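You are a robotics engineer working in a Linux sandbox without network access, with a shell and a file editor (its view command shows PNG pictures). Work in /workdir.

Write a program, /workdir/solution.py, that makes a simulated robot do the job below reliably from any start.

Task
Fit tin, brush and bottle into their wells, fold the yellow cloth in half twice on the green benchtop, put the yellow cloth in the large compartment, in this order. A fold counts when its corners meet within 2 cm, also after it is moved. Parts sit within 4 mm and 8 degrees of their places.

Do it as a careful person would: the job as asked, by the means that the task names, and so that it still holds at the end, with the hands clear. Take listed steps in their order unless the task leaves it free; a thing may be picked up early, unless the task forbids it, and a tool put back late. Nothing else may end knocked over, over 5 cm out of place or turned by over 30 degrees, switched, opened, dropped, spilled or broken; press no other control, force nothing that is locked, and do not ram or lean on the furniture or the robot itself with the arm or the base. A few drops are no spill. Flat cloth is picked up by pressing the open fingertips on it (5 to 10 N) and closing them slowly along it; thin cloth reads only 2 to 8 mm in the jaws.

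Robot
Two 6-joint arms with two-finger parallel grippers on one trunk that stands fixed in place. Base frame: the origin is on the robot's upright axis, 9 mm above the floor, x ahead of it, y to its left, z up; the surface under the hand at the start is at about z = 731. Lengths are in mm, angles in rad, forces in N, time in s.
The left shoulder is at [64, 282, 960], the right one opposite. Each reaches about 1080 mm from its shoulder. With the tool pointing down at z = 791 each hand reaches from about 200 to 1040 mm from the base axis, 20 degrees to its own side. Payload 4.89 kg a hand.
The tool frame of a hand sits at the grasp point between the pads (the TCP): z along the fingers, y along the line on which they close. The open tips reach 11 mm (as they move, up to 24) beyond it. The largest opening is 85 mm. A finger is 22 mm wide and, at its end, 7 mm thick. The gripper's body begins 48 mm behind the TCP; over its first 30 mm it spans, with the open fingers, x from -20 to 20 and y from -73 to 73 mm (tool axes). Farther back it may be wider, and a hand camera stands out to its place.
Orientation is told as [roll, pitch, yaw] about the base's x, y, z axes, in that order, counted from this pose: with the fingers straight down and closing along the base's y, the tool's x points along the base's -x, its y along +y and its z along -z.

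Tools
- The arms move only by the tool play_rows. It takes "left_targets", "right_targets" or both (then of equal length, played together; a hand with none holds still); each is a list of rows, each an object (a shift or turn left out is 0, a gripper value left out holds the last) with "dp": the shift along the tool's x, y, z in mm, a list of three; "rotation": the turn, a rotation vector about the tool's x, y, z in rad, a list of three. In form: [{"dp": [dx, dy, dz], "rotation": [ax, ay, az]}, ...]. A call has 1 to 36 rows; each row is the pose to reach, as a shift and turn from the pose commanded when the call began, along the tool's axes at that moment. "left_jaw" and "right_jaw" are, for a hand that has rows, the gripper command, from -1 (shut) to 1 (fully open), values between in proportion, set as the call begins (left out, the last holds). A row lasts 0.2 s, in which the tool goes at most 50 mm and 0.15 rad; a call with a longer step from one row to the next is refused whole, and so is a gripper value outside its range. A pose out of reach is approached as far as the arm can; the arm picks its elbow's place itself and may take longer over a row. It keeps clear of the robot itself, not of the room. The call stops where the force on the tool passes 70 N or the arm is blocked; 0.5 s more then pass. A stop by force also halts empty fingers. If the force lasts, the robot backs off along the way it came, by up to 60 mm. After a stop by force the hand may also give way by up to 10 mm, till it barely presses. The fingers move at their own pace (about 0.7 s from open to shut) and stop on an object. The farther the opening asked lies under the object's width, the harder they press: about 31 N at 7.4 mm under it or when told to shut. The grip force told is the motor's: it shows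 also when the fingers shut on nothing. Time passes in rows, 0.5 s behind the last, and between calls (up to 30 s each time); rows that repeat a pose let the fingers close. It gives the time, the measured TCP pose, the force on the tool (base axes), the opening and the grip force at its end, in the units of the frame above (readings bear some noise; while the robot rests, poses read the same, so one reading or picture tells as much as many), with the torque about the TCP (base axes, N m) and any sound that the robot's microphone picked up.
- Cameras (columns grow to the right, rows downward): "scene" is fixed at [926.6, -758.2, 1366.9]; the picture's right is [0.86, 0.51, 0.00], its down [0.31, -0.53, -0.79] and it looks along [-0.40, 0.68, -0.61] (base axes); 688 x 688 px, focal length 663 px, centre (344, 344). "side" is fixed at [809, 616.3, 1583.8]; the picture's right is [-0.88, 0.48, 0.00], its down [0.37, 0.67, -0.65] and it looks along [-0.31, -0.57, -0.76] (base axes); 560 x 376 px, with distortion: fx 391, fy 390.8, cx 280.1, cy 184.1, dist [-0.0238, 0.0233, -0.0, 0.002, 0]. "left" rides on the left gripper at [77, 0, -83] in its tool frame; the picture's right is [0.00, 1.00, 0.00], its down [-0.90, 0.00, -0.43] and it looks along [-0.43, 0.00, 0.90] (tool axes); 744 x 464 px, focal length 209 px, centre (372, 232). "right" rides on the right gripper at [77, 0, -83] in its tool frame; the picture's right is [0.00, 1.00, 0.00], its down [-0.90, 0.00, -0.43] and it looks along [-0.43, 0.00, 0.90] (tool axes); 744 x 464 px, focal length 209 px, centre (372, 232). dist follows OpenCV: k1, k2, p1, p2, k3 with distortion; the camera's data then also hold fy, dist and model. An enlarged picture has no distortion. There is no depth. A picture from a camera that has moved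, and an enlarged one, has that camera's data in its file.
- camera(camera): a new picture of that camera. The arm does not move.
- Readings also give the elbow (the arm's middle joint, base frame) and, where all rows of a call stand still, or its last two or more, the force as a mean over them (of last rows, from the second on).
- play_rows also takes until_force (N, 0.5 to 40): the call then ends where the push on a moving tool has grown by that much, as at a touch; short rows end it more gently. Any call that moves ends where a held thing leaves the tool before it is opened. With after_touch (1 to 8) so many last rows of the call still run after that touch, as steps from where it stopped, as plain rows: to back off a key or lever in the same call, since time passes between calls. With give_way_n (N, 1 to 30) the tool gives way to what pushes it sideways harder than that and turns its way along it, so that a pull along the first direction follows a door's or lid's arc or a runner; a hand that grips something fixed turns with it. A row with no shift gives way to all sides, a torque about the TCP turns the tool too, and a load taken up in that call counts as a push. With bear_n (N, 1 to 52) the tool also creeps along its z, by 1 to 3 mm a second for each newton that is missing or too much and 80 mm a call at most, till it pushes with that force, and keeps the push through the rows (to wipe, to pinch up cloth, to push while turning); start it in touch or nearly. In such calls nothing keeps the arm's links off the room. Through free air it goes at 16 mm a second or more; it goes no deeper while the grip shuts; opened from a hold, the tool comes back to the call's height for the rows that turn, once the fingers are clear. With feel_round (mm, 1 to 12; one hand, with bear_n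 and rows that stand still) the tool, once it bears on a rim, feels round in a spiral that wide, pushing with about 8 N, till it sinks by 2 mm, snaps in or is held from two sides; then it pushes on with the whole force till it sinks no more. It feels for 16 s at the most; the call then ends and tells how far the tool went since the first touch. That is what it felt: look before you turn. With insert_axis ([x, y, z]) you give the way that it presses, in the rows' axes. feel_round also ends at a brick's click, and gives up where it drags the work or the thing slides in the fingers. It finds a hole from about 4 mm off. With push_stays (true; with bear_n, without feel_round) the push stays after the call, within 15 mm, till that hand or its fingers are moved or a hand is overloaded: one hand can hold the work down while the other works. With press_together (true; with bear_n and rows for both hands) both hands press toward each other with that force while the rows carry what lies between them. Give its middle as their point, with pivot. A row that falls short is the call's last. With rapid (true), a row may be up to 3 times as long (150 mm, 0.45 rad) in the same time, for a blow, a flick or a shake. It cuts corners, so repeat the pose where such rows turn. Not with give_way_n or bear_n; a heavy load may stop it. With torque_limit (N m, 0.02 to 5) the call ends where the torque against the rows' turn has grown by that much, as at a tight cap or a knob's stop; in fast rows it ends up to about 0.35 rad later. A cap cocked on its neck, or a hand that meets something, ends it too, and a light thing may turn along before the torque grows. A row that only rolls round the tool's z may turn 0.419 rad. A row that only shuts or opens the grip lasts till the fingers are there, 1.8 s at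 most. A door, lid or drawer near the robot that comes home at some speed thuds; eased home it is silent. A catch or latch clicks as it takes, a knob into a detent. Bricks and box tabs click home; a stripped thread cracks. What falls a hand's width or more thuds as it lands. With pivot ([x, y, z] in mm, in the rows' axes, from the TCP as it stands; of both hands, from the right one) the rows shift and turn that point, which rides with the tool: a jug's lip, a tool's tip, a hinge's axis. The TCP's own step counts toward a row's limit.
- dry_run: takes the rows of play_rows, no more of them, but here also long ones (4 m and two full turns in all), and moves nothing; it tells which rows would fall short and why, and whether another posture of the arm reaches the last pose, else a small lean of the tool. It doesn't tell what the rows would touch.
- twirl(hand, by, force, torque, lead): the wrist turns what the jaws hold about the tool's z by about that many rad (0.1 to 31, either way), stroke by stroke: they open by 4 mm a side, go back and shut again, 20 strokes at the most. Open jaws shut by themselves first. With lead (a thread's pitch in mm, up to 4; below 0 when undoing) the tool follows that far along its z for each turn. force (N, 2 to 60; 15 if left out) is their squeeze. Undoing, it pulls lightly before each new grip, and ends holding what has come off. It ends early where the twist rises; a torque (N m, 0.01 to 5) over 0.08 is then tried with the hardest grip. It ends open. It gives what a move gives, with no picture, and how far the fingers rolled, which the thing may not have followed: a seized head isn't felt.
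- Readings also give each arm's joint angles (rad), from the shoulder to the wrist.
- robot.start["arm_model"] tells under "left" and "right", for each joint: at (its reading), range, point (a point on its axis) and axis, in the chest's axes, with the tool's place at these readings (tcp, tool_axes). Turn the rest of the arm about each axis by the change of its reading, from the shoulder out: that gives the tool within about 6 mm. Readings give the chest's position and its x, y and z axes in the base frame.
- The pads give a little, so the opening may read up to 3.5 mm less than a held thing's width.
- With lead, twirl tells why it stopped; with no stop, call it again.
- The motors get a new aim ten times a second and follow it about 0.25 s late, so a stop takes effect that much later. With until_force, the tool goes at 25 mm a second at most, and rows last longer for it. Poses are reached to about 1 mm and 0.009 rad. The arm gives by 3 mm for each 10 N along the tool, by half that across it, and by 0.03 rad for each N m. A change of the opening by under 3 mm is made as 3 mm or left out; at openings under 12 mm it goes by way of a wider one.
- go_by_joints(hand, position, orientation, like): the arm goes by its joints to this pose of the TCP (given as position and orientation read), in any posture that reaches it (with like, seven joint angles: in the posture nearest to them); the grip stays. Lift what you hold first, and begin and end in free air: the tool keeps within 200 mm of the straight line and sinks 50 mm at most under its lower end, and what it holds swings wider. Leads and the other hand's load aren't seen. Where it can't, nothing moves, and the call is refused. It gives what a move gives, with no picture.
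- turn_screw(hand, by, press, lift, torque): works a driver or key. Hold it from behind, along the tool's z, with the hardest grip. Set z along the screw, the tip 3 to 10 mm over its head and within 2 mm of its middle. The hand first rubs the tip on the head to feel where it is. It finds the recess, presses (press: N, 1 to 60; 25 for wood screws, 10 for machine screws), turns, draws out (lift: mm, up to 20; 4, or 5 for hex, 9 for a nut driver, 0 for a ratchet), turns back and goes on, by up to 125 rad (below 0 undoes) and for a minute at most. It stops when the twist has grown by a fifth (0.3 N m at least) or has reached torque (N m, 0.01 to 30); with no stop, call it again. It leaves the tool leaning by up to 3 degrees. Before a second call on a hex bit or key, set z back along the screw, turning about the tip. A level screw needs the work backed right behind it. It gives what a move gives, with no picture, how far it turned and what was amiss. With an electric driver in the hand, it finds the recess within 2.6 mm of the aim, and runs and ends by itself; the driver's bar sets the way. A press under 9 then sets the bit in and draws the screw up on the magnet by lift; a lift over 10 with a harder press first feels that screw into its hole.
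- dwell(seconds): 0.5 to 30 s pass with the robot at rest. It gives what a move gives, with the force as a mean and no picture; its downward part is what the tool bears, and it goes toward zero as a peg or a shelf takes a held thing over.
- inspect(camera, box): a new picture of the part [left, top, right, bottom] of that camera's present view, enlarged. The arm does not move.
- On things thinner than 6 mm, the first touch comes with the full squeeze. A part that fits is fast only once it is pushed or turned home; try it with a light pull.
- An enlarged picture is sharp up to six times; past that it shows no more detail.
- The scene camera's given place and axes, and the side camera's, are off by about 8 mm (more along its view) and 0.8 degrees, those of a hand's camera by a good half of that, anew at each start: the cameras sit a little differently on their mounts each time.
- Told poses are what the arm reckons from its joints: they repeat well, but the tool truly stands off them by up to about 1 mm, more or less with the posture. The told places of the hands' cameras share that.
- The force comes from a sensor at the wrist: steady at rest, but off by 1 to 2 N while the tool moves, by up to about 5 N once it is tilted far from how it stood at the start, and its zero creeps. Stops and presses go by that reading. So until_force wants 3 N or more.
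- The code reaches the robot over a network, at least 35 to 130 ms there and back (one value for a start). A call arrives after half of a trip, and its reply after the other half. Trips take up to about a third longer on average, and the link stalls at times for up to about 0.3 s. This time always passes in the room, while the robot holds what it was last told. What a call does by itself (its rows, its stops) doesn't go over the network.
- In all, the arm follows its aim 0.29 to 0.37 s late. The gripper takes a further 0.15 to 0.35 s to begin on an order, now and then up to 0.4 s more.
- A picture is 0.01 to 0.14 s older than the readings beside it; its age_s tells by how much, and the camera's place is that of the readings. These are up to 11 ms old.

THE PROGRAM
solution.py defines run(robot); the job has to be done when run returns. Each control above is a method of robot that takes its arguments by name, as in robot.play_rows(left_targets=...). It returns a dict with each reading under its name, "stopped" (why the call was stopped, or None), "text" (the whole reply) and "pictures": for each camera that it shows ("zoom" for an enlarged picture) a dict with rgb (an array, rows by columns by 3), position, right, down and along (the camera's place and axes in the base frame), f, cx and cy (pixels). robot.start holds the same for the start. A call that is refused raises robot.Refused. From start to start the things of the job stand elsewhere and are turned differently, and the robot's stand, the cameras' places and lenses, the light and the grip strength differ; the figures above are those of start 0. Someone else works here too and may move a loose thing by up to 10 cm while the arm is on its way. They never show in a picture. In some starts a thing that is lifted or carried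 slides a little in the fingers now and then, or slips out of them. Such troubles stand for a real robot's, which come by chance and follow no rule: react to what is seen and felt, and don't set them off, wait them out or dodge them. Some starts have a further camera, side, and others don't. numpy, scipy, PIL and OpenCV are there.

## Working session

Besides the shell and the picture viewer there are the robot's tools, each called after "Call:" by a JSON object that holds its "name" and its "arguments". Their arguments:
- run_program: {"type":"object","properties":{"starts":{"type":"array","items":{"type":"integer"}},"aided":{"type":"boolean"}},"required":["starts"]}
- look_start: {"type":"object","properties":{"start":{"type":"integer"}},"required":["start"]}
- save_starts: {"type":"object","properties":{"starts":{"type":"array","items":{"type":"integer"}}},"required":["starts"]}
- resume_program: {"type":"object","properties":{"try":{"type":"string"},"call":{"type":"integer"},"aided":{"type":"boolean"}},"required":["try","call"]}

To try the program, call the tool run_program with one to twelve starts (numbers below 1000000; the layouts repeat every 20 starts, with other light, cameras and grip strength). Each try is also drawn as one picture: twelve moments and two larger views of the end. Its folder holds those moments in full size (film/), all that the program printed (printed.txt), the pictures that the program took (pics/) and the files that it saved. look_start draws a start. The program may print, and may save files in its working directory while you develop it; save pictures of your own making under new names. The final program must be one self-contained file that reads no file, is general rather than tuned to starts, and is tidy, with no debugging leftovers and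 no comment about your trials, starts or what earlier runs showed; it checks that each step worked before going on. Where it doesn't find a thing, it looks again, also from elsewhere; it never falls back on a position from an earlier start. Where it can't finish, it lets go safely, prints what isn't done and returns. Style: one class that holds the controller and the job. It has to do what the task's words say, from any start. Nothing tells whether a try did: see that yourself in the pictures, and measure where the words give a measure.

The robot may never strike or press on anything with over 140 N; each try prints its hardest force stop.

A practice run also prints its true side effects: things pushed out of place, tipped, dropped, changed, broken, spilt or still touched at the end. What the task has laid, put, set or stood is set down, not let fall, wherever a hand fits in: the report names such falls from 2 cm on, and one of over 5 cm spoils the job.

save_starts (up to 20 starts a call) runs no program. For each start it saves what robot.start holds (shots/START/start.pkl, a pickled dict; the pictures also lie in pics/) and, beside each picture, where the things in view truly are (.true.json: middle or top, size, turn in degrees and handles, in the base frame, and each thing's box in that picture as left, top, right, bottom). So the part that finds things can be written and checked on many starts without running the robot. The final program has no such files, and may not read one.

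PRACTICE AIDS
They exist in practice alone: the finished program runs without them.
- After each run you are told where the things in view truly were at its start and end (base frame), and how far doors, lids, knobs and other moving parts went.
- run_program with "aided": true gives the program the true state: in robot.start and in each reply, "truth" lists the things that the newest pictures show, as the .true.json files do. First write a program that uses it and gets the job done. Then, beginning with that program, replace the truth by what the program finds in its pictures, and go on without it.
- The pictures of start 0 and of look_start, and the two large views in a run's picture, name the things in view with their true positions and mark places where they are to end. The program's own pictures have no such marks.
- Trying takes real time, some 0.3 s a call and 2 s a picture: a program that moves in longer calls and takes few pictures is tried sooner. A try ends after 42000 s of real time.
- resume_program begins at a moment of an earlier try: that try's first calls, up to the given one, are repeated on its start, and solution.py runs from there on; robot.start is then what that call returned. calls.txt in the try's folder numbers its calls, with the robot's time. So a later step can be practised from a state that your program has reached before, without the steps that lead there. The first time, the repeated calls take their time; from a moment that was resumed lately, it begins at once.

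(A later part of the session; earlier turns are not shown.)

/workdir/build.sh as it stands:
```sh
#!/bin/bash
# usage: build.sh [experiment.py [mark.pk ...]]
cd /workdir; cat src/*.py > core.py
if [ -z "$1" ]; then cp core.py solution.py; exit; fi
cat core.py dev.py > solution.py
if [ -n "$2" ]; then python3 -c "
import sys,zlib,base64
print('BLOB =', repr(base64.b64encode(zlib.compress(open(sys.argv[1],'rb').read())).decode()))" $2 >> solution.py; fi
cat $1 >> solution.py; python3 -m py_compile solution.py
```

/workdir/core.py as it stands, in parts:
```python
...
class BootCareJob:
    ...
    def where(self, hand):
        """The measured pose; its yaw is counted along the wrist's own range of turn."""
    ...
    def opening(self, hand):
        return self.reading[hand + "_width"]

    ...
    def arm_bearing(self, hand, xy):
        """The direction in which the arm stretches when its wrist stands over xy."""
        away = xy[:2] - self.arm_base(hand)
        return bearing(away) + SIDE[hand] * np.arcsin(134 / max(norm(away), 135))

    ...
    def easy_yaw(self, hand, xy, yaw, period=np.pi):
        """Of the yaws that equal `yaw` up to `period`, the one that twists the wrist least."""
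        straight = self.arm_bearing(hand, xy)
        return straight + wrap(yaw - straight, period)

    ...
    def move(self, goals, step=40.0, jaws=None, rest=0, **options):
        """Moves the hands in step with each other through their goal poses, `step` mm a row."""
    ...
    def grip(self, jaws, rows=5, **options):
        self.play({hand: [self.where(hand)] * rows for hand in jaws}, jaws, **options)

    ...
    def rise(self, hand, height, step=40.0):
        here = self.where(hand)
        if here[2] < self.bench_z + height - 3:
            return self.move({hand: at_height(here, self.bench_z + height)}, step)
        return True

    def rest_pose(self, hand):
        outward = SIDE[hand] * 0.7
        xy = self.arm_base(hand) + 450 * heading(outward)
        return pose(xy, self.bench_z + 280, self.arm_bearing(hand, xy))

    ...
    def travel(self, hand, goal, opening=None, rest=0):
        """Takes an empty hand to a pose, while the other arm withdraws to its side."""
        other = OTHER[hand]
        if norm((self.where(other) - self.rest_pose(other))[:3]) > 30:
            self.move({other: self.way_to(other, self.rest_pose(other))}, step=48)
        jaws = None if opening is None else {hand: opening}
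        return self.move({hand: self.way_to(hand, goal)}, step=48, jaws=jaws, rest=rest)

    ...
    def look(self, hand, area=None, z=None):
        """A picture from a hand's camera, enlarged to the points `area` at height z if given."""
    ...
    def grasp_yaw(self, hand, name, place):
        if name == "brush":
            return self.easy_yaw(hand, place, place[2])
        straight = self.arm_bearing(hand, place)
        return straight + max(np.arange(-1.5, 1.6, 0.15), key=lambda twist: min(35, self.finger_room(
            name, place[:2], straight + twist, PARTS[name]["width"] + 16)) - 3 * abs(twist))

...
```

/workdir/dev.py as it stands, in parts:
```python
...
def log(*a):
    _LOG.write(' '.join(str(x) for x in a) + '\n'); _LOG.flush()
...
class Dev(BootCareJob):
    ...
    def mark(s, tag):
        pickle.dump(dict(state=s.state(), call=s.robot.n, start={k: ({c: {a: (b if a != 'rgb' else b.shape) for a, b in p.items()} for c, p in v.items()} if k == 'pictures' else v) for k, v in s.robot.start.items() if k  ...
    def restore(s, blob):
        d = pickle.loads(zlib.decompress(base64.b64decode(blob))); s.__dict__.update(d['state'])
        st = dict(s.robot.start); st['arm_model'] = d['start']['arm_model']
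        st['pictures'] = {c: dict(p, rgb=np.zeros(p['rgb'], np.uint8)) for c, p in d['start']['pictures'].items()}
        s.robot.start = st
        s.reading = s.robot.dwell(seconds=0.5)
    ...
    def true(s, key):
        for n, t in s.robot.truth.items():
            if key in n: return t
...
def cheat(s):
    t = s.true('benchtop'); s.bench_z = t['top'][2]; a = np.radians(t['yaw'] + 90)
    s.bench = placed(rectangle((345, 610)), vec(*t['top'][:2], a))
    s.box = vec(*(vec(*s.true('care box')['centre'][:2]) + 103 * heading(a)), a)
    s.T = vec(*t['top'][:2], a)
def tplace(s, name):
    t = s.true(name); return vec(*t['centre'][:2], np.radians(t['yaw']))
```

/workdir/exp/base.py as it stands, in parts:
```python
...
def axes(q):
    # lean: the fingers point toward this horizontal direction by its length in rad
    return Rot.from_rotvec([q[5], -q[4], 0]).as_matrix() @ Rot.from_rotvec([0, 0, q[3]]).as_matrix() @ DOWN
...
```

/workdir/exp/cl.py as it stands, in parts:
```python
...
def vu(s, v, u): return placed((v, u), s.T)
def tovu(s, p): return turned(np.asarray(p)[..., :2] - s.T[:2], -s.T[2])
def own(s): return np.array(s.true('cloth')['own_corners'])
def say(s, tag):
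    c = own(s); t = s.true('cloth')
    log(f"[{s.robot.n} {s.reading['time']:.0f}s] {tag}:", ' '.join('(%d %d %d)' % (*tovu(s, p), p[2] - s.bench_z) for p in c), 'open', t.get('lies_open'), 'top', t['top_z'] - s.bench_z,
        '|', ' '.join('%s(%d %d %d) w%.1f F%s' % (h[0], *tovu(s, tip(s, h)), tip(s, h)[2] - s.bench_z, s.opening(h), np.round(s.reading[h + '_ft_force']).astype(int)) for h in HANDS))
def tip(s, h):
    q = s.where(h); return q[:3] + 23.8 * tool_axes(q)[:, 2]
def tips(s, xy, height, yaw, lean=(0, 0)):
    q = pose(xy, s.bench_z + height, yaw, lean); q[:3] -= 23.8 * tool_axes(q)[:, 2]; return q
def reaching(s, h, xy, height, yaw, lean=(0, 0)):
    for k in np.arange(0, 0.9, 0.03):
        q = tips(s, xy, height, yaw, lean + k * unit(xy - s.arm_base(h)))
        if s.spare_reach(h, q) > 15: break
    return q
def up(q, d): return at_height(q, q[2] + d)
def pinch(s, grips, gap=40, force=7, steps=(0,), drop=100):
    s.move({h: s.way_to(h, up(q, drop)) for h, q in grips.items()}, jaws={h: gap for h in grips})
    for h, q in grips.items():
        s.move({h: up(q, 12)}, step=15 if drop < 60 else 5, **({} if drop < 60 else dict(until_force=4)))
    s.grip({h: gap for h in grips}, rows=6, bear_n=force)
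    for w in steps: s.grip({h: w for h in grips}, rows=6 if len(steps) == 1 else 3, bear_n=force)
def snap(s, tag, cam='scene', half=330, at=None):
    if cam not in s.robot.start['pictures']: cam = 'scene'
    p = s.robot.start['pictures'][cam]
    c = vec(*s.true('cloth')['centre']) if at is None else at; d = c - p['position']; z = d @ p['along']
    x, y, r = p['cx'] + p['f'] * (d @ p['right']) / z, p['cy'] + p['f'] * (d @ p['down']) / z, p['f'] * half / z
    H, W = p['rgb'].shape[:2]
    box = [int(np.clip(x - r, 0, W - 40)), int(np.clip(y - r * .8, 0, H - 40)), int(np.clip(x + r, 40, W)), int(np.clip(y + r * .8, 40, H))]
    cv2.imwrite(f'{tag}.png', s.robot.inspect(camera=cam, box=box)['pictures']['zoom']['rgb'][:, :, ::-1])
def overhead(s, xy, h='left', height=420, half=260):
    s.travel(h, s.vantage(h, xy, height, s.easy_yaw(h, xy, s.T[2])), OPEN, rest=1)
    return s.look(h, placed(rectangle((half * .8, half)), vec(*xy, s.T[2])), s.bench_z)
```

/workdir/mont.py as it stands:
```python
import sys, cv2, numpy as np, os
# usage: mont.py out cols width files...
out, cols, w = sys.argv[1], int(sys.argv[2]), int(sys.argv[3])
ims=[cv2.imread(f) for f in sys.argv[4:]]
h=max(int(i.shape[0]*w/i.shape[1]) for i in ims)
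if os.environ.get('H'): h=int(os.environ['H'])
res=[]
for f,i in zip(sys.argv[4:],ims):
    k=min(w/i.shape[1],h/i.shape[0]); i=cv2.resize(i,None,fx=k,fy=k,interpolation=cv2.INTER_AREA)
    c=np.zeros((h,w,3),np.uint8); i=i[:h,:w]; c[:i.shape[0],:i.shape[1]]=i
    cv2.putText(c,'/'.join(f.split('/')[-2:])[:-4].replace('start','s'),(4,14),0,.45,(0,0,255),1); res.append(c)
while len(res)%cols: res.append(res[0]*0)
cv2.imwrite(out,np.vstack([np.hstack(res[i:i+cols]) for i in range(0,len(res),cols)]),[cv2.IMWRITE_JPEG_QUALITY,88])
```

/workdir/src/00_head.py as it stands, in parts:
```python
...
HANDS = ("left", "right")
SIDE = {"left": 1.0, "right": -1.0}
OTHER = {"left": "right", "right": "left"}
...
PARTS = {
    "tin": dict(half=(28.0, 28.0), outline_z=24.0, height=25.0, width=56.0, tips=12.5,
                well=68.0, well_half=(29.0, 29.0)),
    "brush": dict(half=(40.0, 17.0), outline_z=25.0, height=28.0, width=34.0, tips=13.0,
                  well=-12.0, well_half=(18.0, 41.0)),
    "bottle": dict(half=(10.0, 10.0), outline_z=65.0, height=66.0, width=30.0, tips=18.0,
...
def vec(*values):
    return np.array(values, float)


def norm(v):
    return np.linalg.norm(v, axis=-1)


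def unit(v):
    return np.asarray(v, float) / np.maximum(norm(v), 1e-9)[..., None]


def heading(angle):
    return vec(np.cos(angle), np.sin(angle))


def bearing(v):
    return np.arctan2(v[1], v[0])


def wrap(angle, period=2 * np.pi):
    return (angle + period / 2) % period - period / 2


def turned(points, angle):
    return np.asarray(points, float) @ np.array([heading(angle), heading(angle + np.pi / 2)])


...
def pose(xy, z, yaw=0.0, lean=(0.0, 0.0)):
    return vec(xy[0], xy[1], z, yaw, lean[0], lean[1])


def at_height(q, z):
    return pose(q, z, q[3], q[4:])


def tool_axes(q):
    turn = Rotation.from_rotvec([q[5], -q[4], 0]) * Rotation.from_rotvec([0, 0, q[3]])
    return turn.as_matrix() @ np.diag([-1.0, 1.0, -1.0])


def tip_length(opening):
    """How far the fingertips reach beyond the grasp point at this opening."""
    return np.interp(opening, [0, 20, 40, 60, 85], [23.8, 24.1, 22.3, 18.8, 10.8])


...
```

View /workdir/runs/007_start19/film.png

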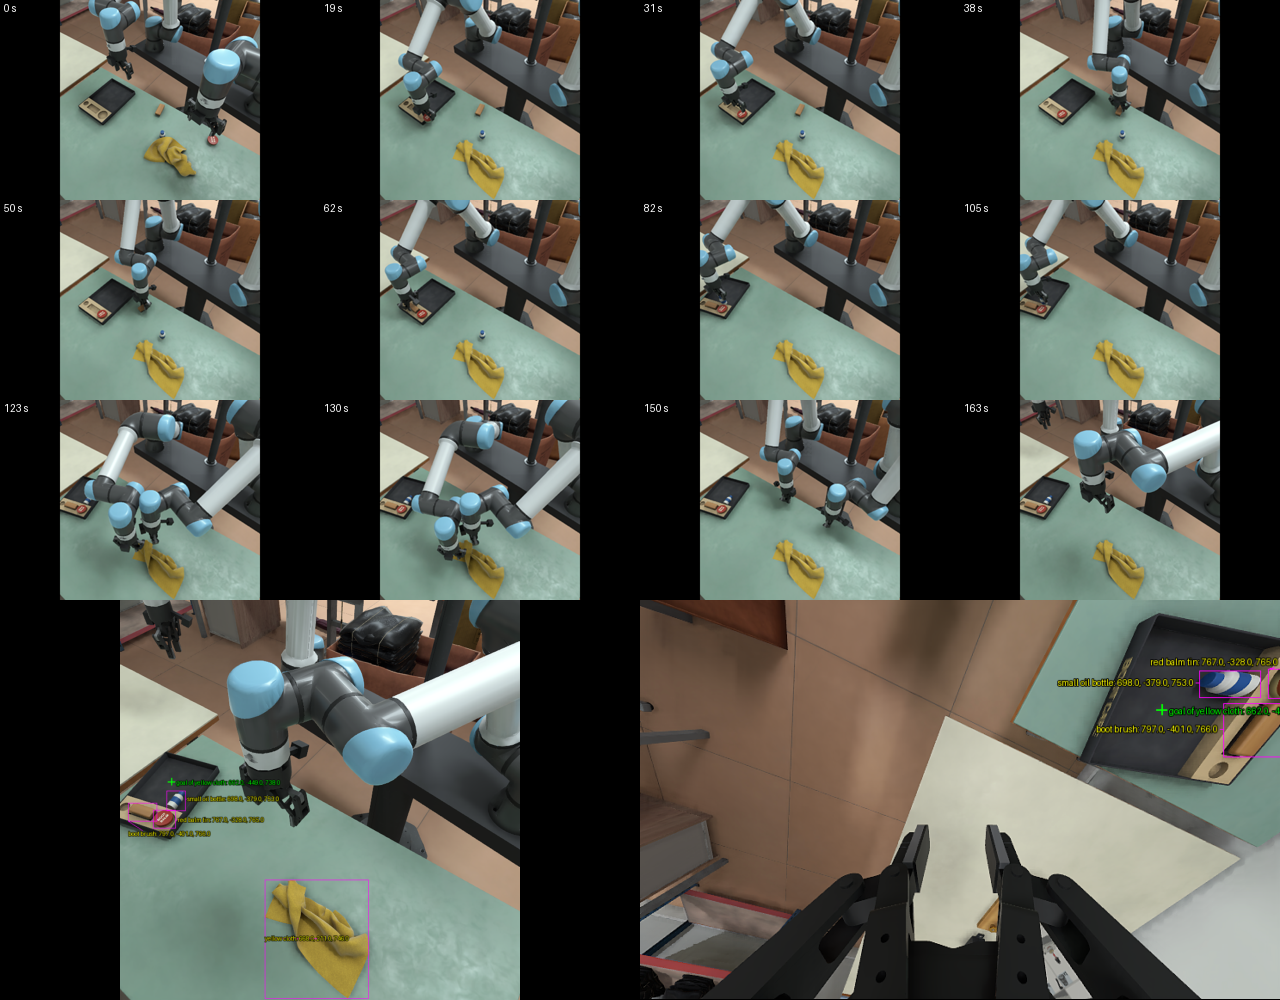

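```bash
cd /workdir && cat >> exp/cl.py <<'E'
def clear_parts(s):
    spots = [vu(s, v, u) for v, u in ((-300, 570), (-200, 570), (-300, 470), (-100, 570), (0, 570), (100, 570))]
    for name in PARTS:
        part = PARTS[name]
        for _ in range(3):
            p = tplace(s, name); t = s.true(name)
            if tovu(s, p)[1] > 330: break
            for n in PARTS: s.places[n] = tplace(s, n)
            g = pose(p, s.bench_z + 4 + tip_length(part['width']), s.grasp_yaw('left', name, p))
            s.travel('left', at_height(g, g[2] + 75), part['width'] + 16)
            if norm((tplace(s, name) - p)[:2]) > 3: continue
            s.move({'left': g}, step=15); s.grip({'left': 0})
            spot = next(x for x in spots if min(norm(x - tplace(s, n)[:2]) for n in PARTS) > 85)
            e = pose(spot, g[2] + 20, s.arm_bearing('left', spot))
            s.move({'left': [up(g, 100), up(e, 80), e]}); s.grip({'left': 85}, rows=3); s.rise('left', 130)
def one_drag(s, h, g, yaw, path):
    pinch(s, {h: reaching(s, h, g, 0, s.easy_yaw(h, g, yaw))}); say(s, 'pinched1')
    y = s.where(h)[3]
    s.move({h: [up(s.where(h), 40)] + [reaching(s, h, p[:2], p[2], y) for p in path]}, step=25); say(s, 'dragged')
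def both(s, v, half, height, u0=30, turn=0.0):
    return {h: reaching(s, h, vu(s, v, u0 + SIDE[h] * half), height, s.T[2] + turn * SIDE[h]) for h in HANDS}
E
cat > exp/c1.py <<'E'
@guarded
def run(s):
    cheat(s); a = s.T[2]
    clear_parts(s); s.mark('parts')
    for it in range(3):
        overhead(s, vec(*s.true('cloth')['centre'][:2])); say(s, 'heap')
        if s.true('cloth')['lies_open'] > 0.93: break
        c = own(s)[:, :2]; mid = vec(*s.true('cloth')['centre'][:2])
        grips = {}
        for h, k in (('right', 2), ('left', 3)):
            d = unit(mid - c[k]); g = c[k] + 25 * d
            grips[h] = reaching(s, h, g, 0, s.easy_yaw(h, g, bearing(d) + np.pi / 2))
        pinch(s, grips); say(s, 'pinched')
        s.move({h: up(s.where(h), 150) for h in HANDS}, step=25); say(s, 'lifted')
        s.move(both(s, 0, 110, 360), step=25, rest=3); say(s, 'hang')
        for half in (125, 135, 140, 145, 150):
            ok = s.move(both(s, 0, half, 360), step=3, until_force=4); say(s, f'stretch {half} {ok}')
            if not ok: break
        half -= 7
        snap(s, f'c_taut{it}')
        path = [both(s, 0, half, 310), both(s, -60, half, 230), both(s, -260, half, 30), both(s, -290, half, 6)]
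        s.move({h: [p[h] for p in path] for h in HANDS}, step=25); say(s, 'laid')
        s.grip({h: 40 for h in HANDS}); s.move({h: up(s.where(h), 60) for h in HANDS}, step=15)
    s.mark('flat')
E
cat exp/cl.py exp/c1.py > exp/_.py; ./build.sh exp/_.py
```

```text
(no output)
```

Call:
{"name": "run_program", "arguments": {"starts": [8,12,9], "aided": true}}

```text
start 8: the program ran to its end; ended at 175 s after 65 calls; force stops 0; side effects: none; picture: runs/008_start8/film.png
truly, at the start (base frame, mm): red balm tin middle [549.0, 269.0, 748.0], turned 10.0 degrees; boot brush middle [524.0, 158.0, 750.0], turned -5.0 degrees; small oil bottle middle [576.0, -37.0, 769.0], turned -52.0 degrees; yellow cloth middle [734.0, 53.0, 755.0], its own corners [[790.0, 193.0, 737.0], [728.0, 49.0, 737.0], [802.0, -89.0, 737.0], [638.0, 93.0, 737.0]], 32% lying open; green benchtop top [739.0, -168.0, 736.0], turned -102.0 degrees; large compartment top [479.0, -455.0, 740.0], turned -102.0 degrees; black care box middle [518.0, -463.0, 751.0], turned -102.0 degrees
truly, at the end (base frame, mm): red balm tin middle [549.0, 269.0, 748.0], turned 10.0 degrees; boot brush middle [563.0, 455.0, 750.0], turned 11.0 degrees; small oil bottle middle [662.0, 432.0, 769.0], turned -11.0 degrees; yellow cloth middle [516.0, -86.0, 745.0], its own corners [[389.0, -123.0, 737.0], [566.0, -238.0, 737.0], [686.0, -16.0, 737.0], [453.0, 26.0, 737.0]], 55% lying open; green benchtop top [739.0, -168.0, 736.0], turned -102.0 degrees; large compartment top [479.0, -455.0, 740.0], turned -102.0 degrees; black care box middle [518.0, -463.0, 751.0], turned -102.0 degrees

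start 12: the program ran to its end; ended at 180 s after 65 calls; force stops 0; side effects: none; picture: runs/008_start12/film.png
truly, at the start (base frame, mm): red balm tin middle [554.0, 332.0, 755.0], turned -122.0 degrees; boot brush middle [435.0, 129.0, 756.0], turned 151.0 degrees; small oil bottle middle [511.0, 62.0, 775.0], turned -63.0 degrees; yellow cloth middle [684.0, 113.0, 760.0], its own corners [[716.0, 224.0, 743.0], [668.0, 117.0, 743.0], [726.0, -37.0, 743.0], [637.0, 152.0, 743.0]], 28% lying open; green benchtop top [696.0, -180.0, 742.0], turned -96.0 degrees; large compartment top [467.0, -492.0, 746.0], turned -96.0 degrees; black care box middle [506.0, -496.0, 757.0], turned -96.0 degrees
truly, at the end (base frame, mm): red balm tin middle [554.0, 332.0, 755.0], turned -122.0 degrees; boot brush middle [459.0, 421.0, 756.0], turned -164.0 degrees; small oil bottle middle [446.0, 319.0, 775.0], turned -33.0 degrees; yellow cloth middle [471.0, -158.0, 750.0], its own corners [[315.0, -218.0, 746.0], [518.0, -347.0, 760.0], [652.0, -71.0, 744.0], [423.0, 0.0, 763.0]], 67% lying open; green benchtop top [696.0, -180.0, 742.0], turned -96.0 degrees; large compartment top [467.0, -492.0, 746.0], turned -96.0 degrees; black care box middle [506.0, -496.0, 757.0], turned -96.0 degrees

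start 9: the program ran to its end; ended at 85 s after 32 calls; force stops 0; side effects: none; picture: runs/008_start9/film.png
truly, at the start (base frame, mm): red balm tin middle [491.0, 303.0, 749.0], turned -18.0 degrees; boot brush middle [509.0, 181.0, 751.0], turned -135.0 degrees; small oil bottle middle [426.0, -58.0, 770.0], turned -17.0 degrees; yellow cloth middle [691.0, 160.0, 757.0], its own corners [[706.0, 282.0, 738.0], [652.0, 162.0, 743.0], [747.0, 19.0, 738.0], [602.0, 196.0, 738.0]], 30% lying open; green benchtop top [727.0, -160.0, 737.0], turned -96.0 degrees; large compartment top [501.0, -475.0, 741.0], turned -96.0 degrees; black care box middle [541.0, -478.0, 752.0], turned -96.0 degrees
truly, at the end (base frame, mm): red balm tin middle [491.0, 303.0, 749.0], turned -18.0 degrees; boot brush middle [535.0, 244.0, 751.0], turned -134.0 degrees; small oil bottle middle [488.0, 439.0, 770.0], turned 49.0 degrees; yellow cloth middle [556.0, -102.0, 738.0], its own corners [[712.0, 60.0, 738.0], [710.0, -252.0, 749.0], [403.0, -253.0, 738.0], [410.0, 50.0, 738.0]], 97% lying open; green benchtop top [727.0, -160.0, 737.0], turned -96.0 degrees; large compartment top [501.0, -475.0, 741.0], turned -96.0 degrees; black care box middle [541.0, -478.0, 752.0], turned -96.0 degrees
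```

```bash
cd /workdir && for s in 8 12 9; do echo == $s; grep -v "stretch.*True" runs/008_start$s/log.txt | cut -c1-200; done; python3 mont.py view/m.jpg 6 320 $(ls runs/008_start8/v*.png runs/008_start8/c_*.png runs/008_start12/v*.png runs/008_start12/c_*.png runs/008_start9/v*.png runs/008_start9/c_*.png)
```

```text
== 8
MARK parts call 13
[15 37s] heap: (-25 363 1) (-55 209 1) (45 90 1) (-153 234 1) open 0.32 top 61.0 | l(5 244 316) w85.2 F[-1  0  0] r(-214 -599 256) w85.2 F[0 0 0]
[20 60s] pinched: (-24 363 1) (-55 209 1) (31 106 0) (-140 230 0) open 0.32 top 55.0 | l(-128 229 1) w4.1 F[ 0 -2  6] r(29 110 1) w0.0 F[0 0 5]
[21 62s] lifted: (-18 365 1) (-59 210 1) (-29 46 8) (-139 231 136) open 0.32 top 163.0 | l(-128 229 148) w2.4 F[ 0  0 -1] r(29 110 147) w0.0 F[0 0 0]
[22 66s] hang: (42 134 95) (-34 182 1) (-79 131 88) (2 149 348) open 0.14 top 373.0 | l(0 139 359) w2.4 F[-1  0  0] r(0 -80 360) w0.0 F[0 0 0]
[29 78s] laid: (-70 51 1) (-29 221 1) (-130 120 1) (-289 186 6) open 0.42 top 38.0 | l(-290 171 6) w2.4 F[ 0 -1  1] r(-288 -113 5) w0.0 F[0 0 0]
[34 88s] heap: (-75 51 1) (-29 221 1) (-132 121 1) (-283 208 13) open 0.44 top 36.0 | l(-65 190 312) w85.2 F[ 0 -1  0] r(-212 -599 255) w40.1 F[0 0 0]
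[39 108s] pinched: (-91 39 1) (-31 221 1) (-145 123 1) (-265 207 1) open 0.42 top 32.0 | l(-257 205 4) w5.5 F[1 0 7] r(-135 145 2) w0.0 F[-2 -1  7]
[40 110s] lifted: (-218 56 1) (-87 214 1) (-203 92 1) (-250 213 133) open 0.3 top 164.0 | l(-258 204 151) w2.4 F[ 0 -1  0] r(-135 146 149) w0.0 F[-1 -1  0]
[41 115s] hang: (27 88 168) (17 179 55) (50 113 140) (-9 143 337) open 0.12 top 381.0 | l(0 139 360) w2.4 F[-1 -1  0] r(0 -78 361) w0.0 F[ 0 -1  0]
[48 127s] laid: (-69 133 1) (-18 215 1) (-64 168 1) (-282 177 0) open 0.26 top 37.0 | l(-289 173 6) w2.4 F[ 0 -1  2] r(-290 -113 6) w0.0 F[0 0 0]
[53 137s] heap: (-69 133 1) (-18 215 1) (-64 168 1) (-285 169 1) open 0.27 top 45.0 | l(-86 185 314) w85.2 F[-1  0  0] r(-213 -600 255) w40.1 F[ 0 -1  0]
[58 158s] pinched: (-75 145 10) (-20 214 2) (-68 171 1) (-292 163 1) open 0.24 top 50.0 | l(-259 172 4) w6.5 F[ 1 -1  7] r(-88 172 5) w4.1 F[0 0 6]
[59 160s] lifted: (-83 162 119) (-37 172 75) (-169 92 1) (-296 164 136) open 0.23 top 200.0 | l(-259 172 151) w4.8 F[0 0 0] r(-88 172 153) w4.1 F[-2  0  0]
[60 164s] hang: (-19 -46 345) (15 -116 277) (-43 93 231) (-4 96 405) open 0.18 top 406.0 | l(-1 131 360) w6.5 F[ -5 -18   0] r(0 -73 360) w6.5 F[ 3 19  0]
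[61 165s] stretch 125 False: (-40 -50 361) (18 -106 264) (-38 87 156) (-7 109 413) open 0.17 top 413.0 | l(0 139 360) w1.9 F[-3 -8  0] r(1 -81 360) w3.6 F[2 6 0]
[63 170s] laid: (-325 -51 1) (-154 -108 1) (-84 133 1) (-289 114 59) open 0.52 top 59.0 | l(-289 148 7) w4.1 F[ -6 -22   1] r(-287 -88 7) w5.3 F[ 6 21  0]
   TEXT 64 ["left hand out of reach, approached as far as the arm can: row 1 (row 1: the arm can't take that pose from this posture; short by 0.0 mm and 0.052 rad)"]
MARK flat call 65
END 175.2 real 443.7051064968109 cpu 0.95494453
== 12
MARK parts call 13
[15 34s] heap: (-22 403 1) (-58 292 1) (14 145 1) (-93 324 1) open 0.28 top 54.0 | l(33 289 314) w85.1 F[0 0 0] r(-234 -557 256) w85.1 F[1 0 0]
[20 58s] pinched: (-33 405 1) (-67 300 1) (7 164 1) (-96 324 1) open 0.27 top 49.0 | l(-71 310 6) w3.7 F[ 0 -2  7] r(6 168 2) w2.8 F[0 1 7]
   STOP 21 stopped in row 3 (right hand): the held thing left the tool; the commanded pose is now the measured one
[21 59s] lifted: (-34 406 1) (-68 303 1) (14 143 2) (-86 295 39) open 0.27 top 87.0 | l(-71 310 66) w3.7 F[0 0 0] r(5 167 61) w0.0 F[0 0 0]
[22 64s] hang: (0 185 147) (-19 184 1) (-64 108 90) (-16 151 333) open 0.12 top 380.0 | l(0 140 360) w3.7 F[0 0 0] r(0 -80 359) w0.0 F[ 0  1 -1]
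[29 76s] laid: (-76 148 25) (-25 243 5) (-120 140 1) (-301 195 13) open 0.31 top 50.0 | l(-288 172 6) w3.7 F[2 0 4] r(-289 -113 6) w0.0 F[ 1  0 -1]
[34 86s] heap: (-77 149 24) (-31 247 5) (-120 140 1) (-319 188 19) open 0.31 top 50.0 | l(-79 165 313) w85.1 F[0 0 0] r(-235 -556 257) w40.0 F[0 0 0]
[39 110s] pinched: (-97 168 20) (-39 253 1) (-130 149 1) (-298 186 1) open 0.29 top 46.0 | l(-293 185 2) w3.2 F[1 0 7] r(-138 154 4) w1.6 F[ 2 -1  6]
[40 112s] lifted: (-129 167 95) (-58 250 2) (-173 138 1) (-302 176 136) open 0.29 top 177.0 | l(-294 184 150) w1.6 F[0 0 0] r(-140 154 151) w1.6 F[ 0  0 -1]
   STOP 41 stopped in row 18 (right hand): the held thing left the tool; the commanded pose is now the measured one
[41 116s] hang: (10 183 157) (54 276 24) (62 215 99) (10 154 356) open 0.2 top 384.0 | l(0 139 359) w1.6 F[ 0  0 -1] r(0 -80 359) w0.0 F[1 0 0]
[48 128s] laid: (-96 245 1) (16 105 1) (-1 211 1) (-277 188 1) open 0.37 top 44.0 | l(-291 173 7) w1.6 F[0 0 1] r(-289 -112 6) w0.0 F[ 0  0 -1]
[53 138s] heap: (-96 245 1) (16 105 1) (-1 211 1) (-275 187 1) open 0.36 top 44.0 | l(-14 156 312) w85.1 F[0 0 0] r(-234 -558 255) w40.0 F[ 0  0 -1]
[58 162s] pinched: (-94 246 1) (16 105 1) (4 212 1) (-252 194 10) open 0.36 top 37.0 | l(-248 182 3) w13.1 F[ 4 -1  6] r(-22 197 3) w3.2 F[-5 -2  7]
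[59 164s] lifted: (-53 266 121) (-17 174 17) (-89 256 1) (-253 194 156) open 0.3 top 179.0 | l(-249 182 150) w13.1 F[0 0 0] r(-22 197 150) w2.8 F[ 0  0 -1]
[60 169s] hang: (-32 -12 389) (47 -47 227) (7 99 111) (-8 137 369) open 0.15 top 399.0 | l(0 138 360) w3.2 F[-2 -4  0] r(0 -78 360) w2.8 F[ 1  5 -1]
[61 170s] stretch 125 False: (-27 -15 392) (43 -47 227) (6 101 111) (-8 139 370) open 0.15 top 398.0 | l(0 140 361) w3.7 F[-2 -6  0] r(0 -81 360) w2.8 F[ 2  6 -1]
[63 175s] laid: (-288 -32 42) (-163 -184 18) (-52 102 2) (-294 149 21) open 0.63 top 52.0 | l(-285 150 8) w5.3 F[ -2 -13   7] r(-289 -92 8) w6.0 F[ 4 13  0]
MARK flat call 65
END 180.3 real 429.99107241630554 cpu 0.985166479
== 9
MARK parts call 13
[15 38s] heap: (-67 437 1) (-108 312 6) (1 180 1) (-161 340 1) open 0.3 top 60.0 | l(6 313 313) w85.1 F[0 1 0] r(-263 -580 256) w85.1 F[0 0 0]
[20 58s] pinched: (-64 439 1) (-117 318 1) (-12 197 1) (-149 337 1) open 0.3 top 58.0 | l(-135 334 2) w2.5 F[1 0 6] r(-10 203 1) w11.5 F[-1  0  7]
[21 60s] lifted: (-22 453 1) (-104 307 1) (-13 197 148) (-147 335 136) open 0.3 top 163.0 | l(-137 334 149) w2.5 F[ 0  0 -1] r(-10 203 147) w11.2 F[-1 -1 -1]
[22 64s] hang: (-7 197 96) (54 -88 78) (-6 -83 360) (0 148 345) open 0.22 top 374.0 | l(0 140 360) w2.5 F[1 0 0] r(0 -79 360) w11.2 F[ 0 -1  0]
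[25 70s] stretch 140 False: (5 201 90) (37 -92 77) (-9 -111 368) (-4 172 344) open 0.13 top 380.0 | l(0 168 359) w2.5 F[ 0 -3  0] r(0 -108 361) w10.4 F[0 2 0]
[27 75s] laid: (-37 217 1) (-6 -93 12) (-300 -108 14) (-299 176 1) open 0.92 top 25.0 | l(-290 164 7) w2.5 F[1 0 2] r(-290 -106 6) w10.4 F[0 0 0]
[32 85s] heap: (-37 217 1) (-7 -93 12) (-312 -126 1) (-337 175 1) open 0.97 top 13.0 | l(-100 39 313) w85.1 F[0 0 0] r(-262 -581 254) w40.3 F[-1 -1  0]
MARK flat call 32
END 85.2 real 140.3203363418579 cpu 0.59105323
```

View /workdir/view/m.jpg

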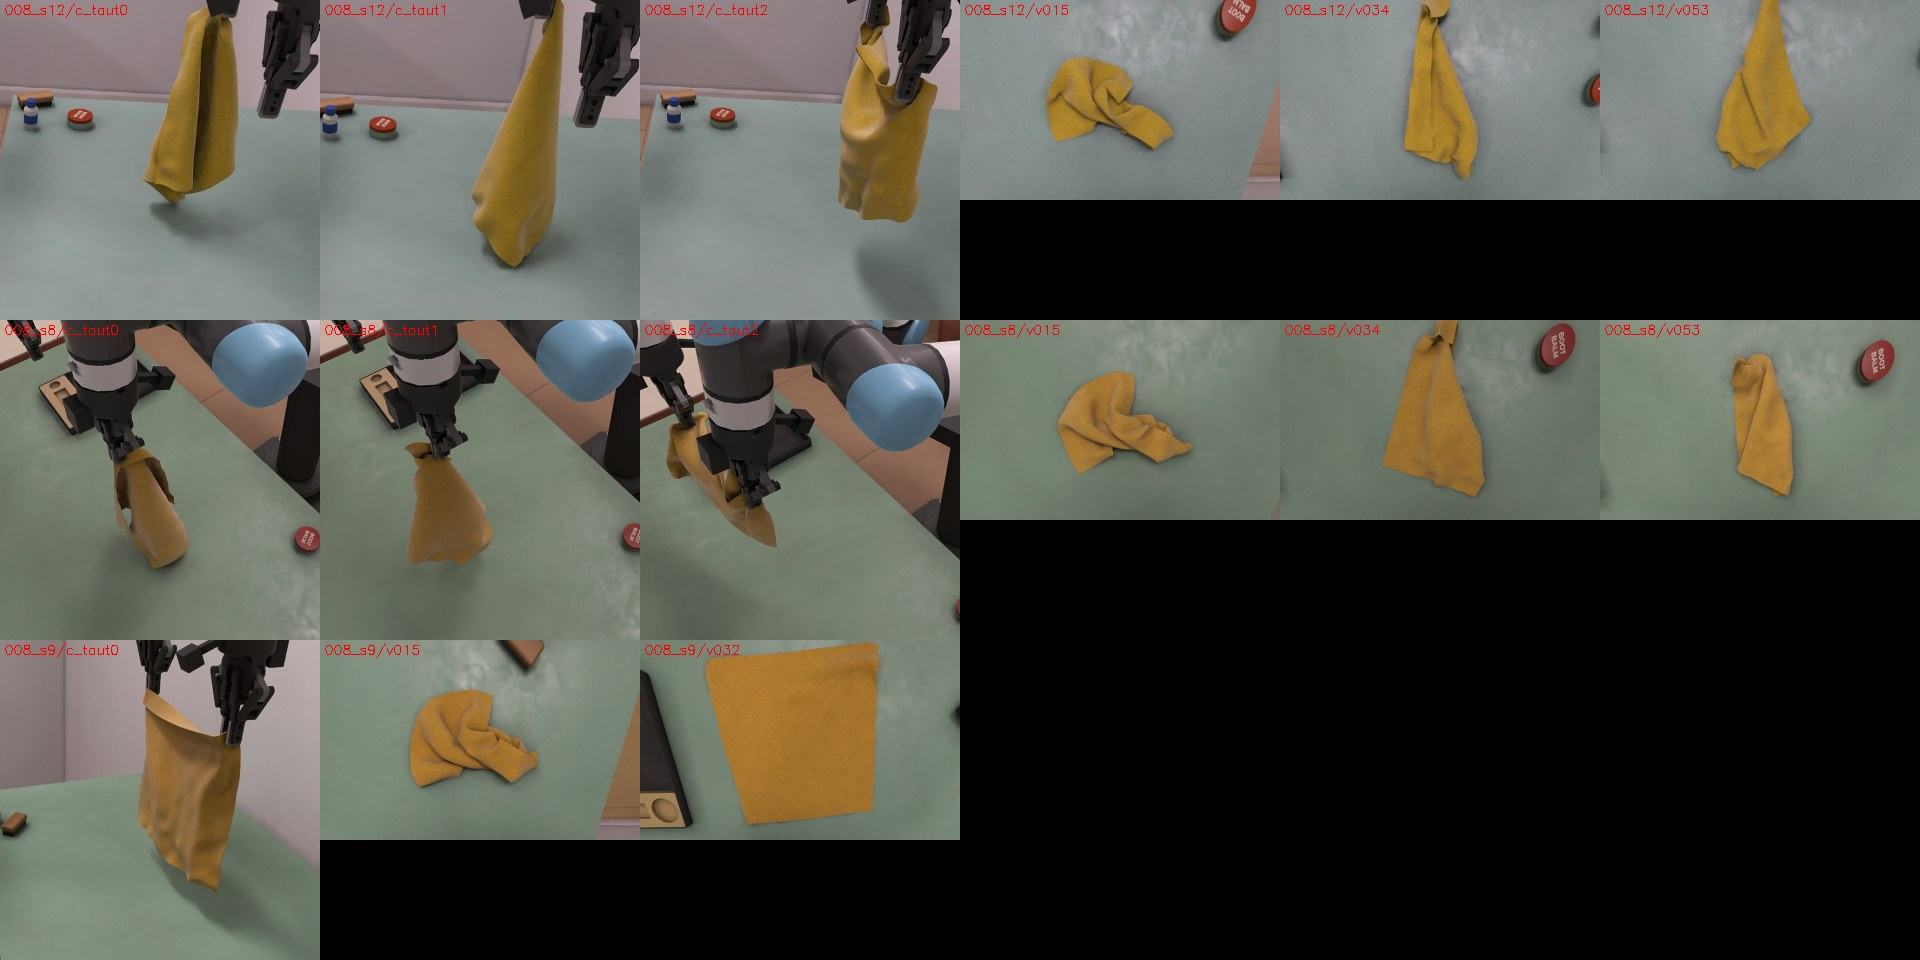

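```bash
cd /workdir && cat >> exp/cl.py <<'E'
def tipshot(s, h, tag):
    cv2.imwrite(f'{tag}.png', s.robot.inspect(camera=h, box=[300, 215, 444, 305])['pictures']['zoom']['rgb'][:, :, ::-1])
E
cat > exp/c2.py <<'E'
@guarded
def run(s):
    s.restore(BLOB); a = s.T[2]
    tests = [('A', 0, 20, 20, 40), ('B', 0, 27, 20, 40), ('C', 0, 10, 20, 40), ('D', 45, 11, 11, 40), ('E', 45, 21, 21, 40), ('F', -45, 25, 25, 40), ('G', 0, 25, 20, 60), ('H', 0, 14, 14, 24)]
    for i, (tag, ang, od, oe, gap) in enumerate(tests):
        c = own(s)[:, :2]; grips = {}; info = {}
        for h, k, kd, ke in ((('right', 1, 2, 0), ('left', 0, 3, 1)) if i % 2 == 0 else (('right', 2, 1, 3), ('left', 3, 0, 2))):
            d = unit(c[kd] - c[k]); e = unit(c[ke] - c[k]); g = c[k] + od * d + oe * e
            close = d * np.cos(np.radians(ang)) + e * np.sin(np.radians(ang))
            yaw = bearing(close) + np.pi / 2
            yaw = a - SIDE[h] * np.pi / 2 + wrap(yaw - a + SIDE[h] * np.pi / 2, np.pi)
            grips[h] = reaching(s, h, g, 0, yaw); info[h] = (k, d, e)
        say(s, 'before ' + tag)
        pinch(s, grips, gap=gap, drop=50); w = [s.opening(h) for h in HANDS]
        s.move({h: up(s.where(h), 70) for h in HANDS}, step=15, rest=1); c3 = own(s)
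        for h, (k, d, e) in info.items():
            r = c3[k] - tip(s, h); log('   ', tag, h, 'w', w, s.opening(h), 'corner rel tips d,e,z', round(r[:2] @ d), round(r[:2] @ e), round(r[2]), 'lean', norm(grips[h][4:]).round(2))
            tipshot(s, h, f't_{tag}_{h}')
        s.move({h: up(s.where(h) - vec(*(15 * info[h][1]), 0, 0, 0, 0), -64) for h in HANDS}, step=15)
        s.grip({h: 50 for h in HANDS}); s.move({h: up(s.where(h), 50) for h in HANDS}, step=15)
    say(s, 'end')
E
cat exp/cl.py exp/c2.py > exp/_.py; ./build.sh exp/_.py runs/008_start9/mark_flat.pk
```

```text
(no output)
```

Call:
{"name": "resume_program", "arguments": {"try": "008_start9", "call": 32, "aided": true}}

```text
start 9: the program ran to its end; ended at 263 s after 89 calls; force stops 2, the hardest at 141 N; side effects: none; picture: runs/009_start9/film.png
truly, at the start (base frame, mm): red balm tin middle [491.0, 303.0, 749.0], turned -18.0 degrees; boot brush middle [509.0, 181.0, 751.0], turned -135.0 degrees; small oil bottle middle [426.0, -58.0, 770.0], turned -17.0 degrees; yellow cloth middle [691.0, 160.0, 757.0], its own corners [[706.0, 282.0, 738.0], [652.0, 162.0, 743.0], [747.0, 19.0, 738.0], [602.0, 196.0, 738.0]], 30% lying open; green benchtop top [727.0, -160.0, 737.0], turned -96.0 degrees; large compartment top [501.0, -475.0, 741.0], turned -96.0 degrees; black care box middle [541.0, -478.0, 752.0], turned -96.0 degrees
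truly, at the end (base frame, mm): red balm tin middle [491.0, 303.0, 749.0], turned -18.0 degrees; boot brush middle [535.0, 244.0, 751.0], turned -134.0 degrees; small oil bottle middle [488.0, 439.0, 770.0], turned 49.0 degrees; yellow cloth middle [595.0, -88.0, 740.0], its own corners [[740.0, 77.0, 738.0], [714.0, -227.0, 742.0], [457.0, -259.0, 738.0], [427.0, 53.0, 738.0]], 93% lying open; green benchtop top [727.0, -160.0, 737.0], turned -96.0 degrees; large compartment top [501.0, -475.0, 741.0], turned -96.0 degrees; black care box middle [541.0, -478.0, 752.0], turned -96.0 degrees
```

```bash
cd /workdir && cut -c1-200 runs/009_start9/log.txt; python3 mont.py view/m.jpg 6 320 $(ls runs/009_start9/t_*.png)
```

```text
[1 86s] before A: (-37 217 1) (-7 -93 12) (-312 -126 1) (-337 175 1) open 0.97 top 13.0 | l(-99 39 313) w85.1 F[0 0 0] r(-262 -581 254) w40.3 F[ 0 -1  0]
    A right w [2.5, 4.8] 2.5 corner rel tips d,e,z -1 -7 11 lean 0.0
    A left w [2.5, 4.8] 2.5 corner rel tips d,e,z -1 -20 0 lean 0.0
[12 112s] before B: (-16 219 2) (15 -78 4) (-282 -123 1) (-316 178 1) open 0.98 top 14.0 | l(-40 196 54) w50.4 F[1 0 0] r(-14 -73 53) w50.1 F[-1 -1  0]
    B right w [2.8, 2.5] 2.5 corner rel tips d,e,z -3 -25 -16 lean 0.0
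    B left w [2.8, 2.5] 2.8 corner rel tips d,e,z -6 -21 -16 lean 0.0
[23 136s] before C: (-46 214 1) (-19 -84 3) (-278 -125 1) (-346 172 1) open 0.9 top 31.0 | l(-302 160 55) w49.6 F[0 0 0] r(-272 -101 55) w50.4 F[ 0 -1  0]
    C right w [2.5, 2.8] 2.8 corner rel tips d,e,z -2 -18 3 lean 0.0
    C left w [2.5, 2.8] 2.5 corner rel tips d,e,z -1 -21 0 lean 0.0
[34 155s] before D: (-13 219 1) (8 -79 2) (-287 -122 1) (-319 184 1) open 0.98 top 15.0 | l(-39 195 54) w50.1 F[0 0 0] r(-16 -63 53) w50.4 F[ 0 -1  0]
    D right w [2.5, 2.0] 2.0 corner rel tips d,e,z 1 1 0 lean 0.0
    D left w [2.5, 2.0] 2.5 corner rel tips d,e,z -2 1 1 lean 0.0
[45 175s] before E: (-41 218 1) (-20 -82 1) (-308 -120 1) (-337 174 1) open 0.98 top 14.0 | l(-321 172 54) w50.4 F[0 0 0] r(-292 -111 54) w50.4 F[ 0 -1 -1]
    E right w [1.7, 3.1] 2.8 corner rel tips d,e,z -3 -8 -16 lean 0.0
    E left w [1.7, 3.1] 1.7 corner rel tips d,e,z -15 -14 -10 lean 0.0
[56 200s] before F: (-23 229 4) (-11 -64 1) (-284 -114 1) (-319 184 1) open 0.97 top 14.0 | l(-45 196 54) w50.1 F[0 0 0] r(-27 -62 54) w50.4 F[ 0 -1  0]
   STOP 62 stopped in row 4 (left hand): the held thing left the tool; the commanded pose is now the measured one
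    F right w [0.0, 2.0] 2.0 corner rel tips d,e,z -26 -18 -13 lean 0.0
    F left w [0.0, 2.0] 0.0 corner rel tips d,e,z -46 -15 -43 lean 0.0
   STOP 65 stopped in row 5 (right hand): the force on the tool passed its limit at 141 N (the readings are from after the stop); the commanded pose is now the measured one
[67 220s] before G: (-38 233 2) (-10 -72 1) (-301 -121 1) (-341 173 1) open 0.96 top 15.0 | l(-300 161 51) w50.1 F[0 0 0] r(-274 -86 51) w50.1 F[ 0  0 -1]
    G right w [3.9, 3.1] 3.1 corner rel tips d,e,z 0 -22 8 lean 0.0
    G left w [3.9, 3.1] 2.8 corner rel tips d,e,z -1 -15 9 lean 0.0
[78 243s] before H: (-12 230 1) (-10 -76 3) (-261 -122 1) (-305 185 1) open 0.9 top 28.0 | l(-46 211 54) w50.4 F[0 0 0] r(-22 -54 53) w50.4 F[0 0 0]
   STOP 84 stopped in row 3 (left hand): the held thing left the tool; the commanded pose is now the measured one
    H right w [0.0, 0.0] 0.0 corner rel tips d,e,z -15 -15 -38 lean 0.0
    H left w [0.0, 0.0] 0.0 corner rel tips d,e,z -15 -13 -37 lean 0.0
   STOP 87 stopped in row 5 (right hand): the force on the tool passed its limit at 121 N (the readings are from after the stop); the commanded pose is now the measured one
[89 263s] end: (-11 237 1) (-5 -67 5) (-258 -126 1) (-320 180 1) open 0.93 top 28.0 | l(-297 171 51) w50.4 F[0 0 0] r(-259 -106 51) w50.4 F[-1 -1  0]
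END 262.9 real 486.3845126628876 cpu 1.238650389
```

View /workdir/view/m.jpg

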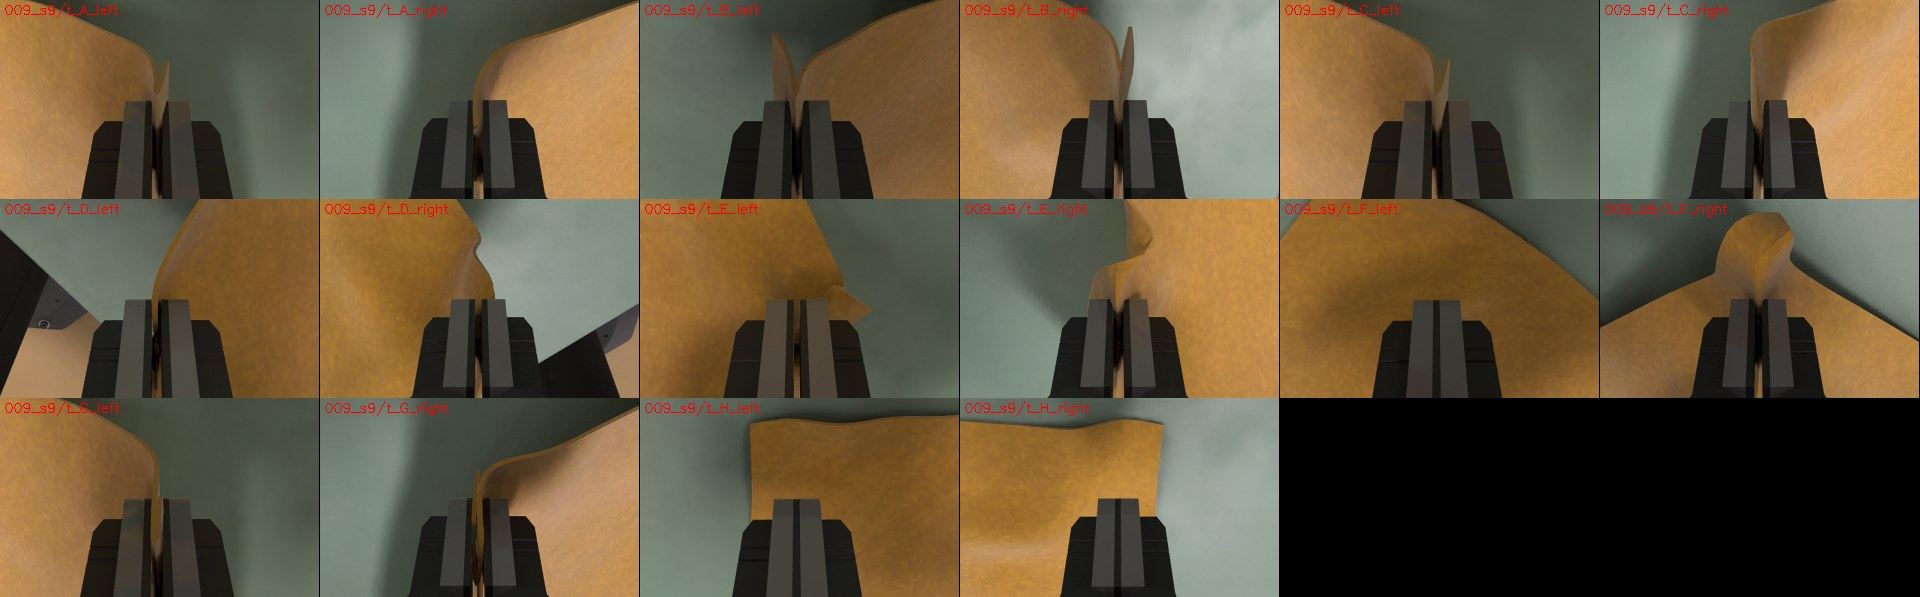

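```bash
cd /workdir && cat >> exp/cl.py <<'E'
def dry(s, goals):
    call = {}
    for h, q in goals.items():
        start = s.where(h); axes = tool_axes(start); way = np.vstack([start, q]); rows = []
        for a, b in zip(way, way[1:]): rows += [a + (b - a) * k for k in (0.5, 1)]
        call[h + '_targets'] = [dict(dp=(axes.T @ (p[:3] - start[:3])).tolist(), rotation=Rotation.from_matrix(axes.T @ tool_axes(p)).as_rotvec().tolist()) for p in rows]
    return s.robot.robot.dry_run(**call)['text']
def fold(s, pairs, od=15, oe=20, gap=40, apex=0.42, short=15, low=8, tilt=0.0, spread=(0, 0), tag='f', lean_end=0.0):
    c = own(s)[:, :2]; grips = {}; info = {}
    hands = list(pairs)
    P = {h: pairs[h][0](c) for h in hands}; Q = {h: pairs[h][1](c) for h in hands}
    for h, sp in zip(hands, spread):
        o = hands[1 - hands.index(h)]
        d = unit(Q[h] - P[h]); e = unit(P[o] - P[h]); g = P[h] + od * d + oe * e
        n = turned(d, np.pi / 2); n = n * np.sign(n @ e)
        grips[h] = tips(s, g, 0, s.easy_yaw(h, g, bearing(n), 2 * np.pi), sp * n); info[h] = (d, n, sp * n)
    log(dry(s, {h: [up(q, 100), q] for h, q in grips.items()}))
    pinch(s, grips, gap=gap, drop=50); say(s, 'pinched')
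    c = own(s)[:, :2]; path = {}
    for h in hands:
        d, n, lean = info[h]; start = tip(s, h)[:2]; end = pairs[h][1](c) + oe * n - short * d; L = norm(end - start)
        path[h] = [tips(s, start + (end - start) * k, z, grips[h][3], lean + k * lean_end * d) for k, z in ((0.03, 25), (0.3, apex * L * 0.85), (0.5, apex * L), (0.7, apex * L * 0.75), (0.9, 40))]
    s.move(path, step=20, rest=1); say(s, 'near')
    for h in hands: s.look(h)
    c = own(s)[:, :2]
    s.move({h: tips(s, pairs[h][1](c) + oe * info[h][1] - short * info[h][0], low, grips[h][3], info[h][2] + lean_end * info[h][0]) for h in hands}, step=10, rest=1); say(s, 'down')
    for h in hands: tipshot(s, h, f'{tag}_{h}_a')
    s.grip({h: 40 for h in hands}); say(s, 'open')
    for h in hands: tipshot(s, h, f'{tag}_{h}_b')
    s.move({h: at_height(s.where(h), s.bench_z + 90) for h in hands}, step=10); say(s, 'up')
E
cat > exp/c3.py <<'E'
@guarded
def run(s):
    s.restore(BLOB); a = s.T[2]
    fold(s, dict(left=(lambda c: c[0], lambda c: c[3]), right=(lambda c: c[1], lambda c: c[2])))
    overhead(s, vec(*s.true('cloth')['centre'][:2]), height=330, half=200); say(s, 'fold1'); log(s.true('cloth')); s.mark('fold1')
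    c = vec(*s.true('cloth')['centre'][:2]); V = heading(a); U = heading(a + np.pi / 2)
    s.move({'left': s.rest_pose('left')})
    for far in HANDS:
      near = OTHER[far]
      for du in (-140, 140):
        for ln, lf in ((0, 0), (0.25, 0), (0.5, 0), (0.3, 0.2)):
            q = {near: tips(s, c - 57 * V + du * U, 2, s.easy_yaw(near, c, a, 2 * np.pi), ln * V), far: tips(s, c + 57 * V + du * U, 2, a - SIDE[far] * np.pi, -lf * V)}
            log('far', far, du, ln, lf, dry(s, {h: [up(p, 100), p] for h, p in q.items()})[:230].replace('\n', ' '))
E
cat exp/cl.py exp/c3.py > exp/_.py; ./build.sh exp/_.py runs/008_start9/mark_flat.pk
```

```text
(no output)
```

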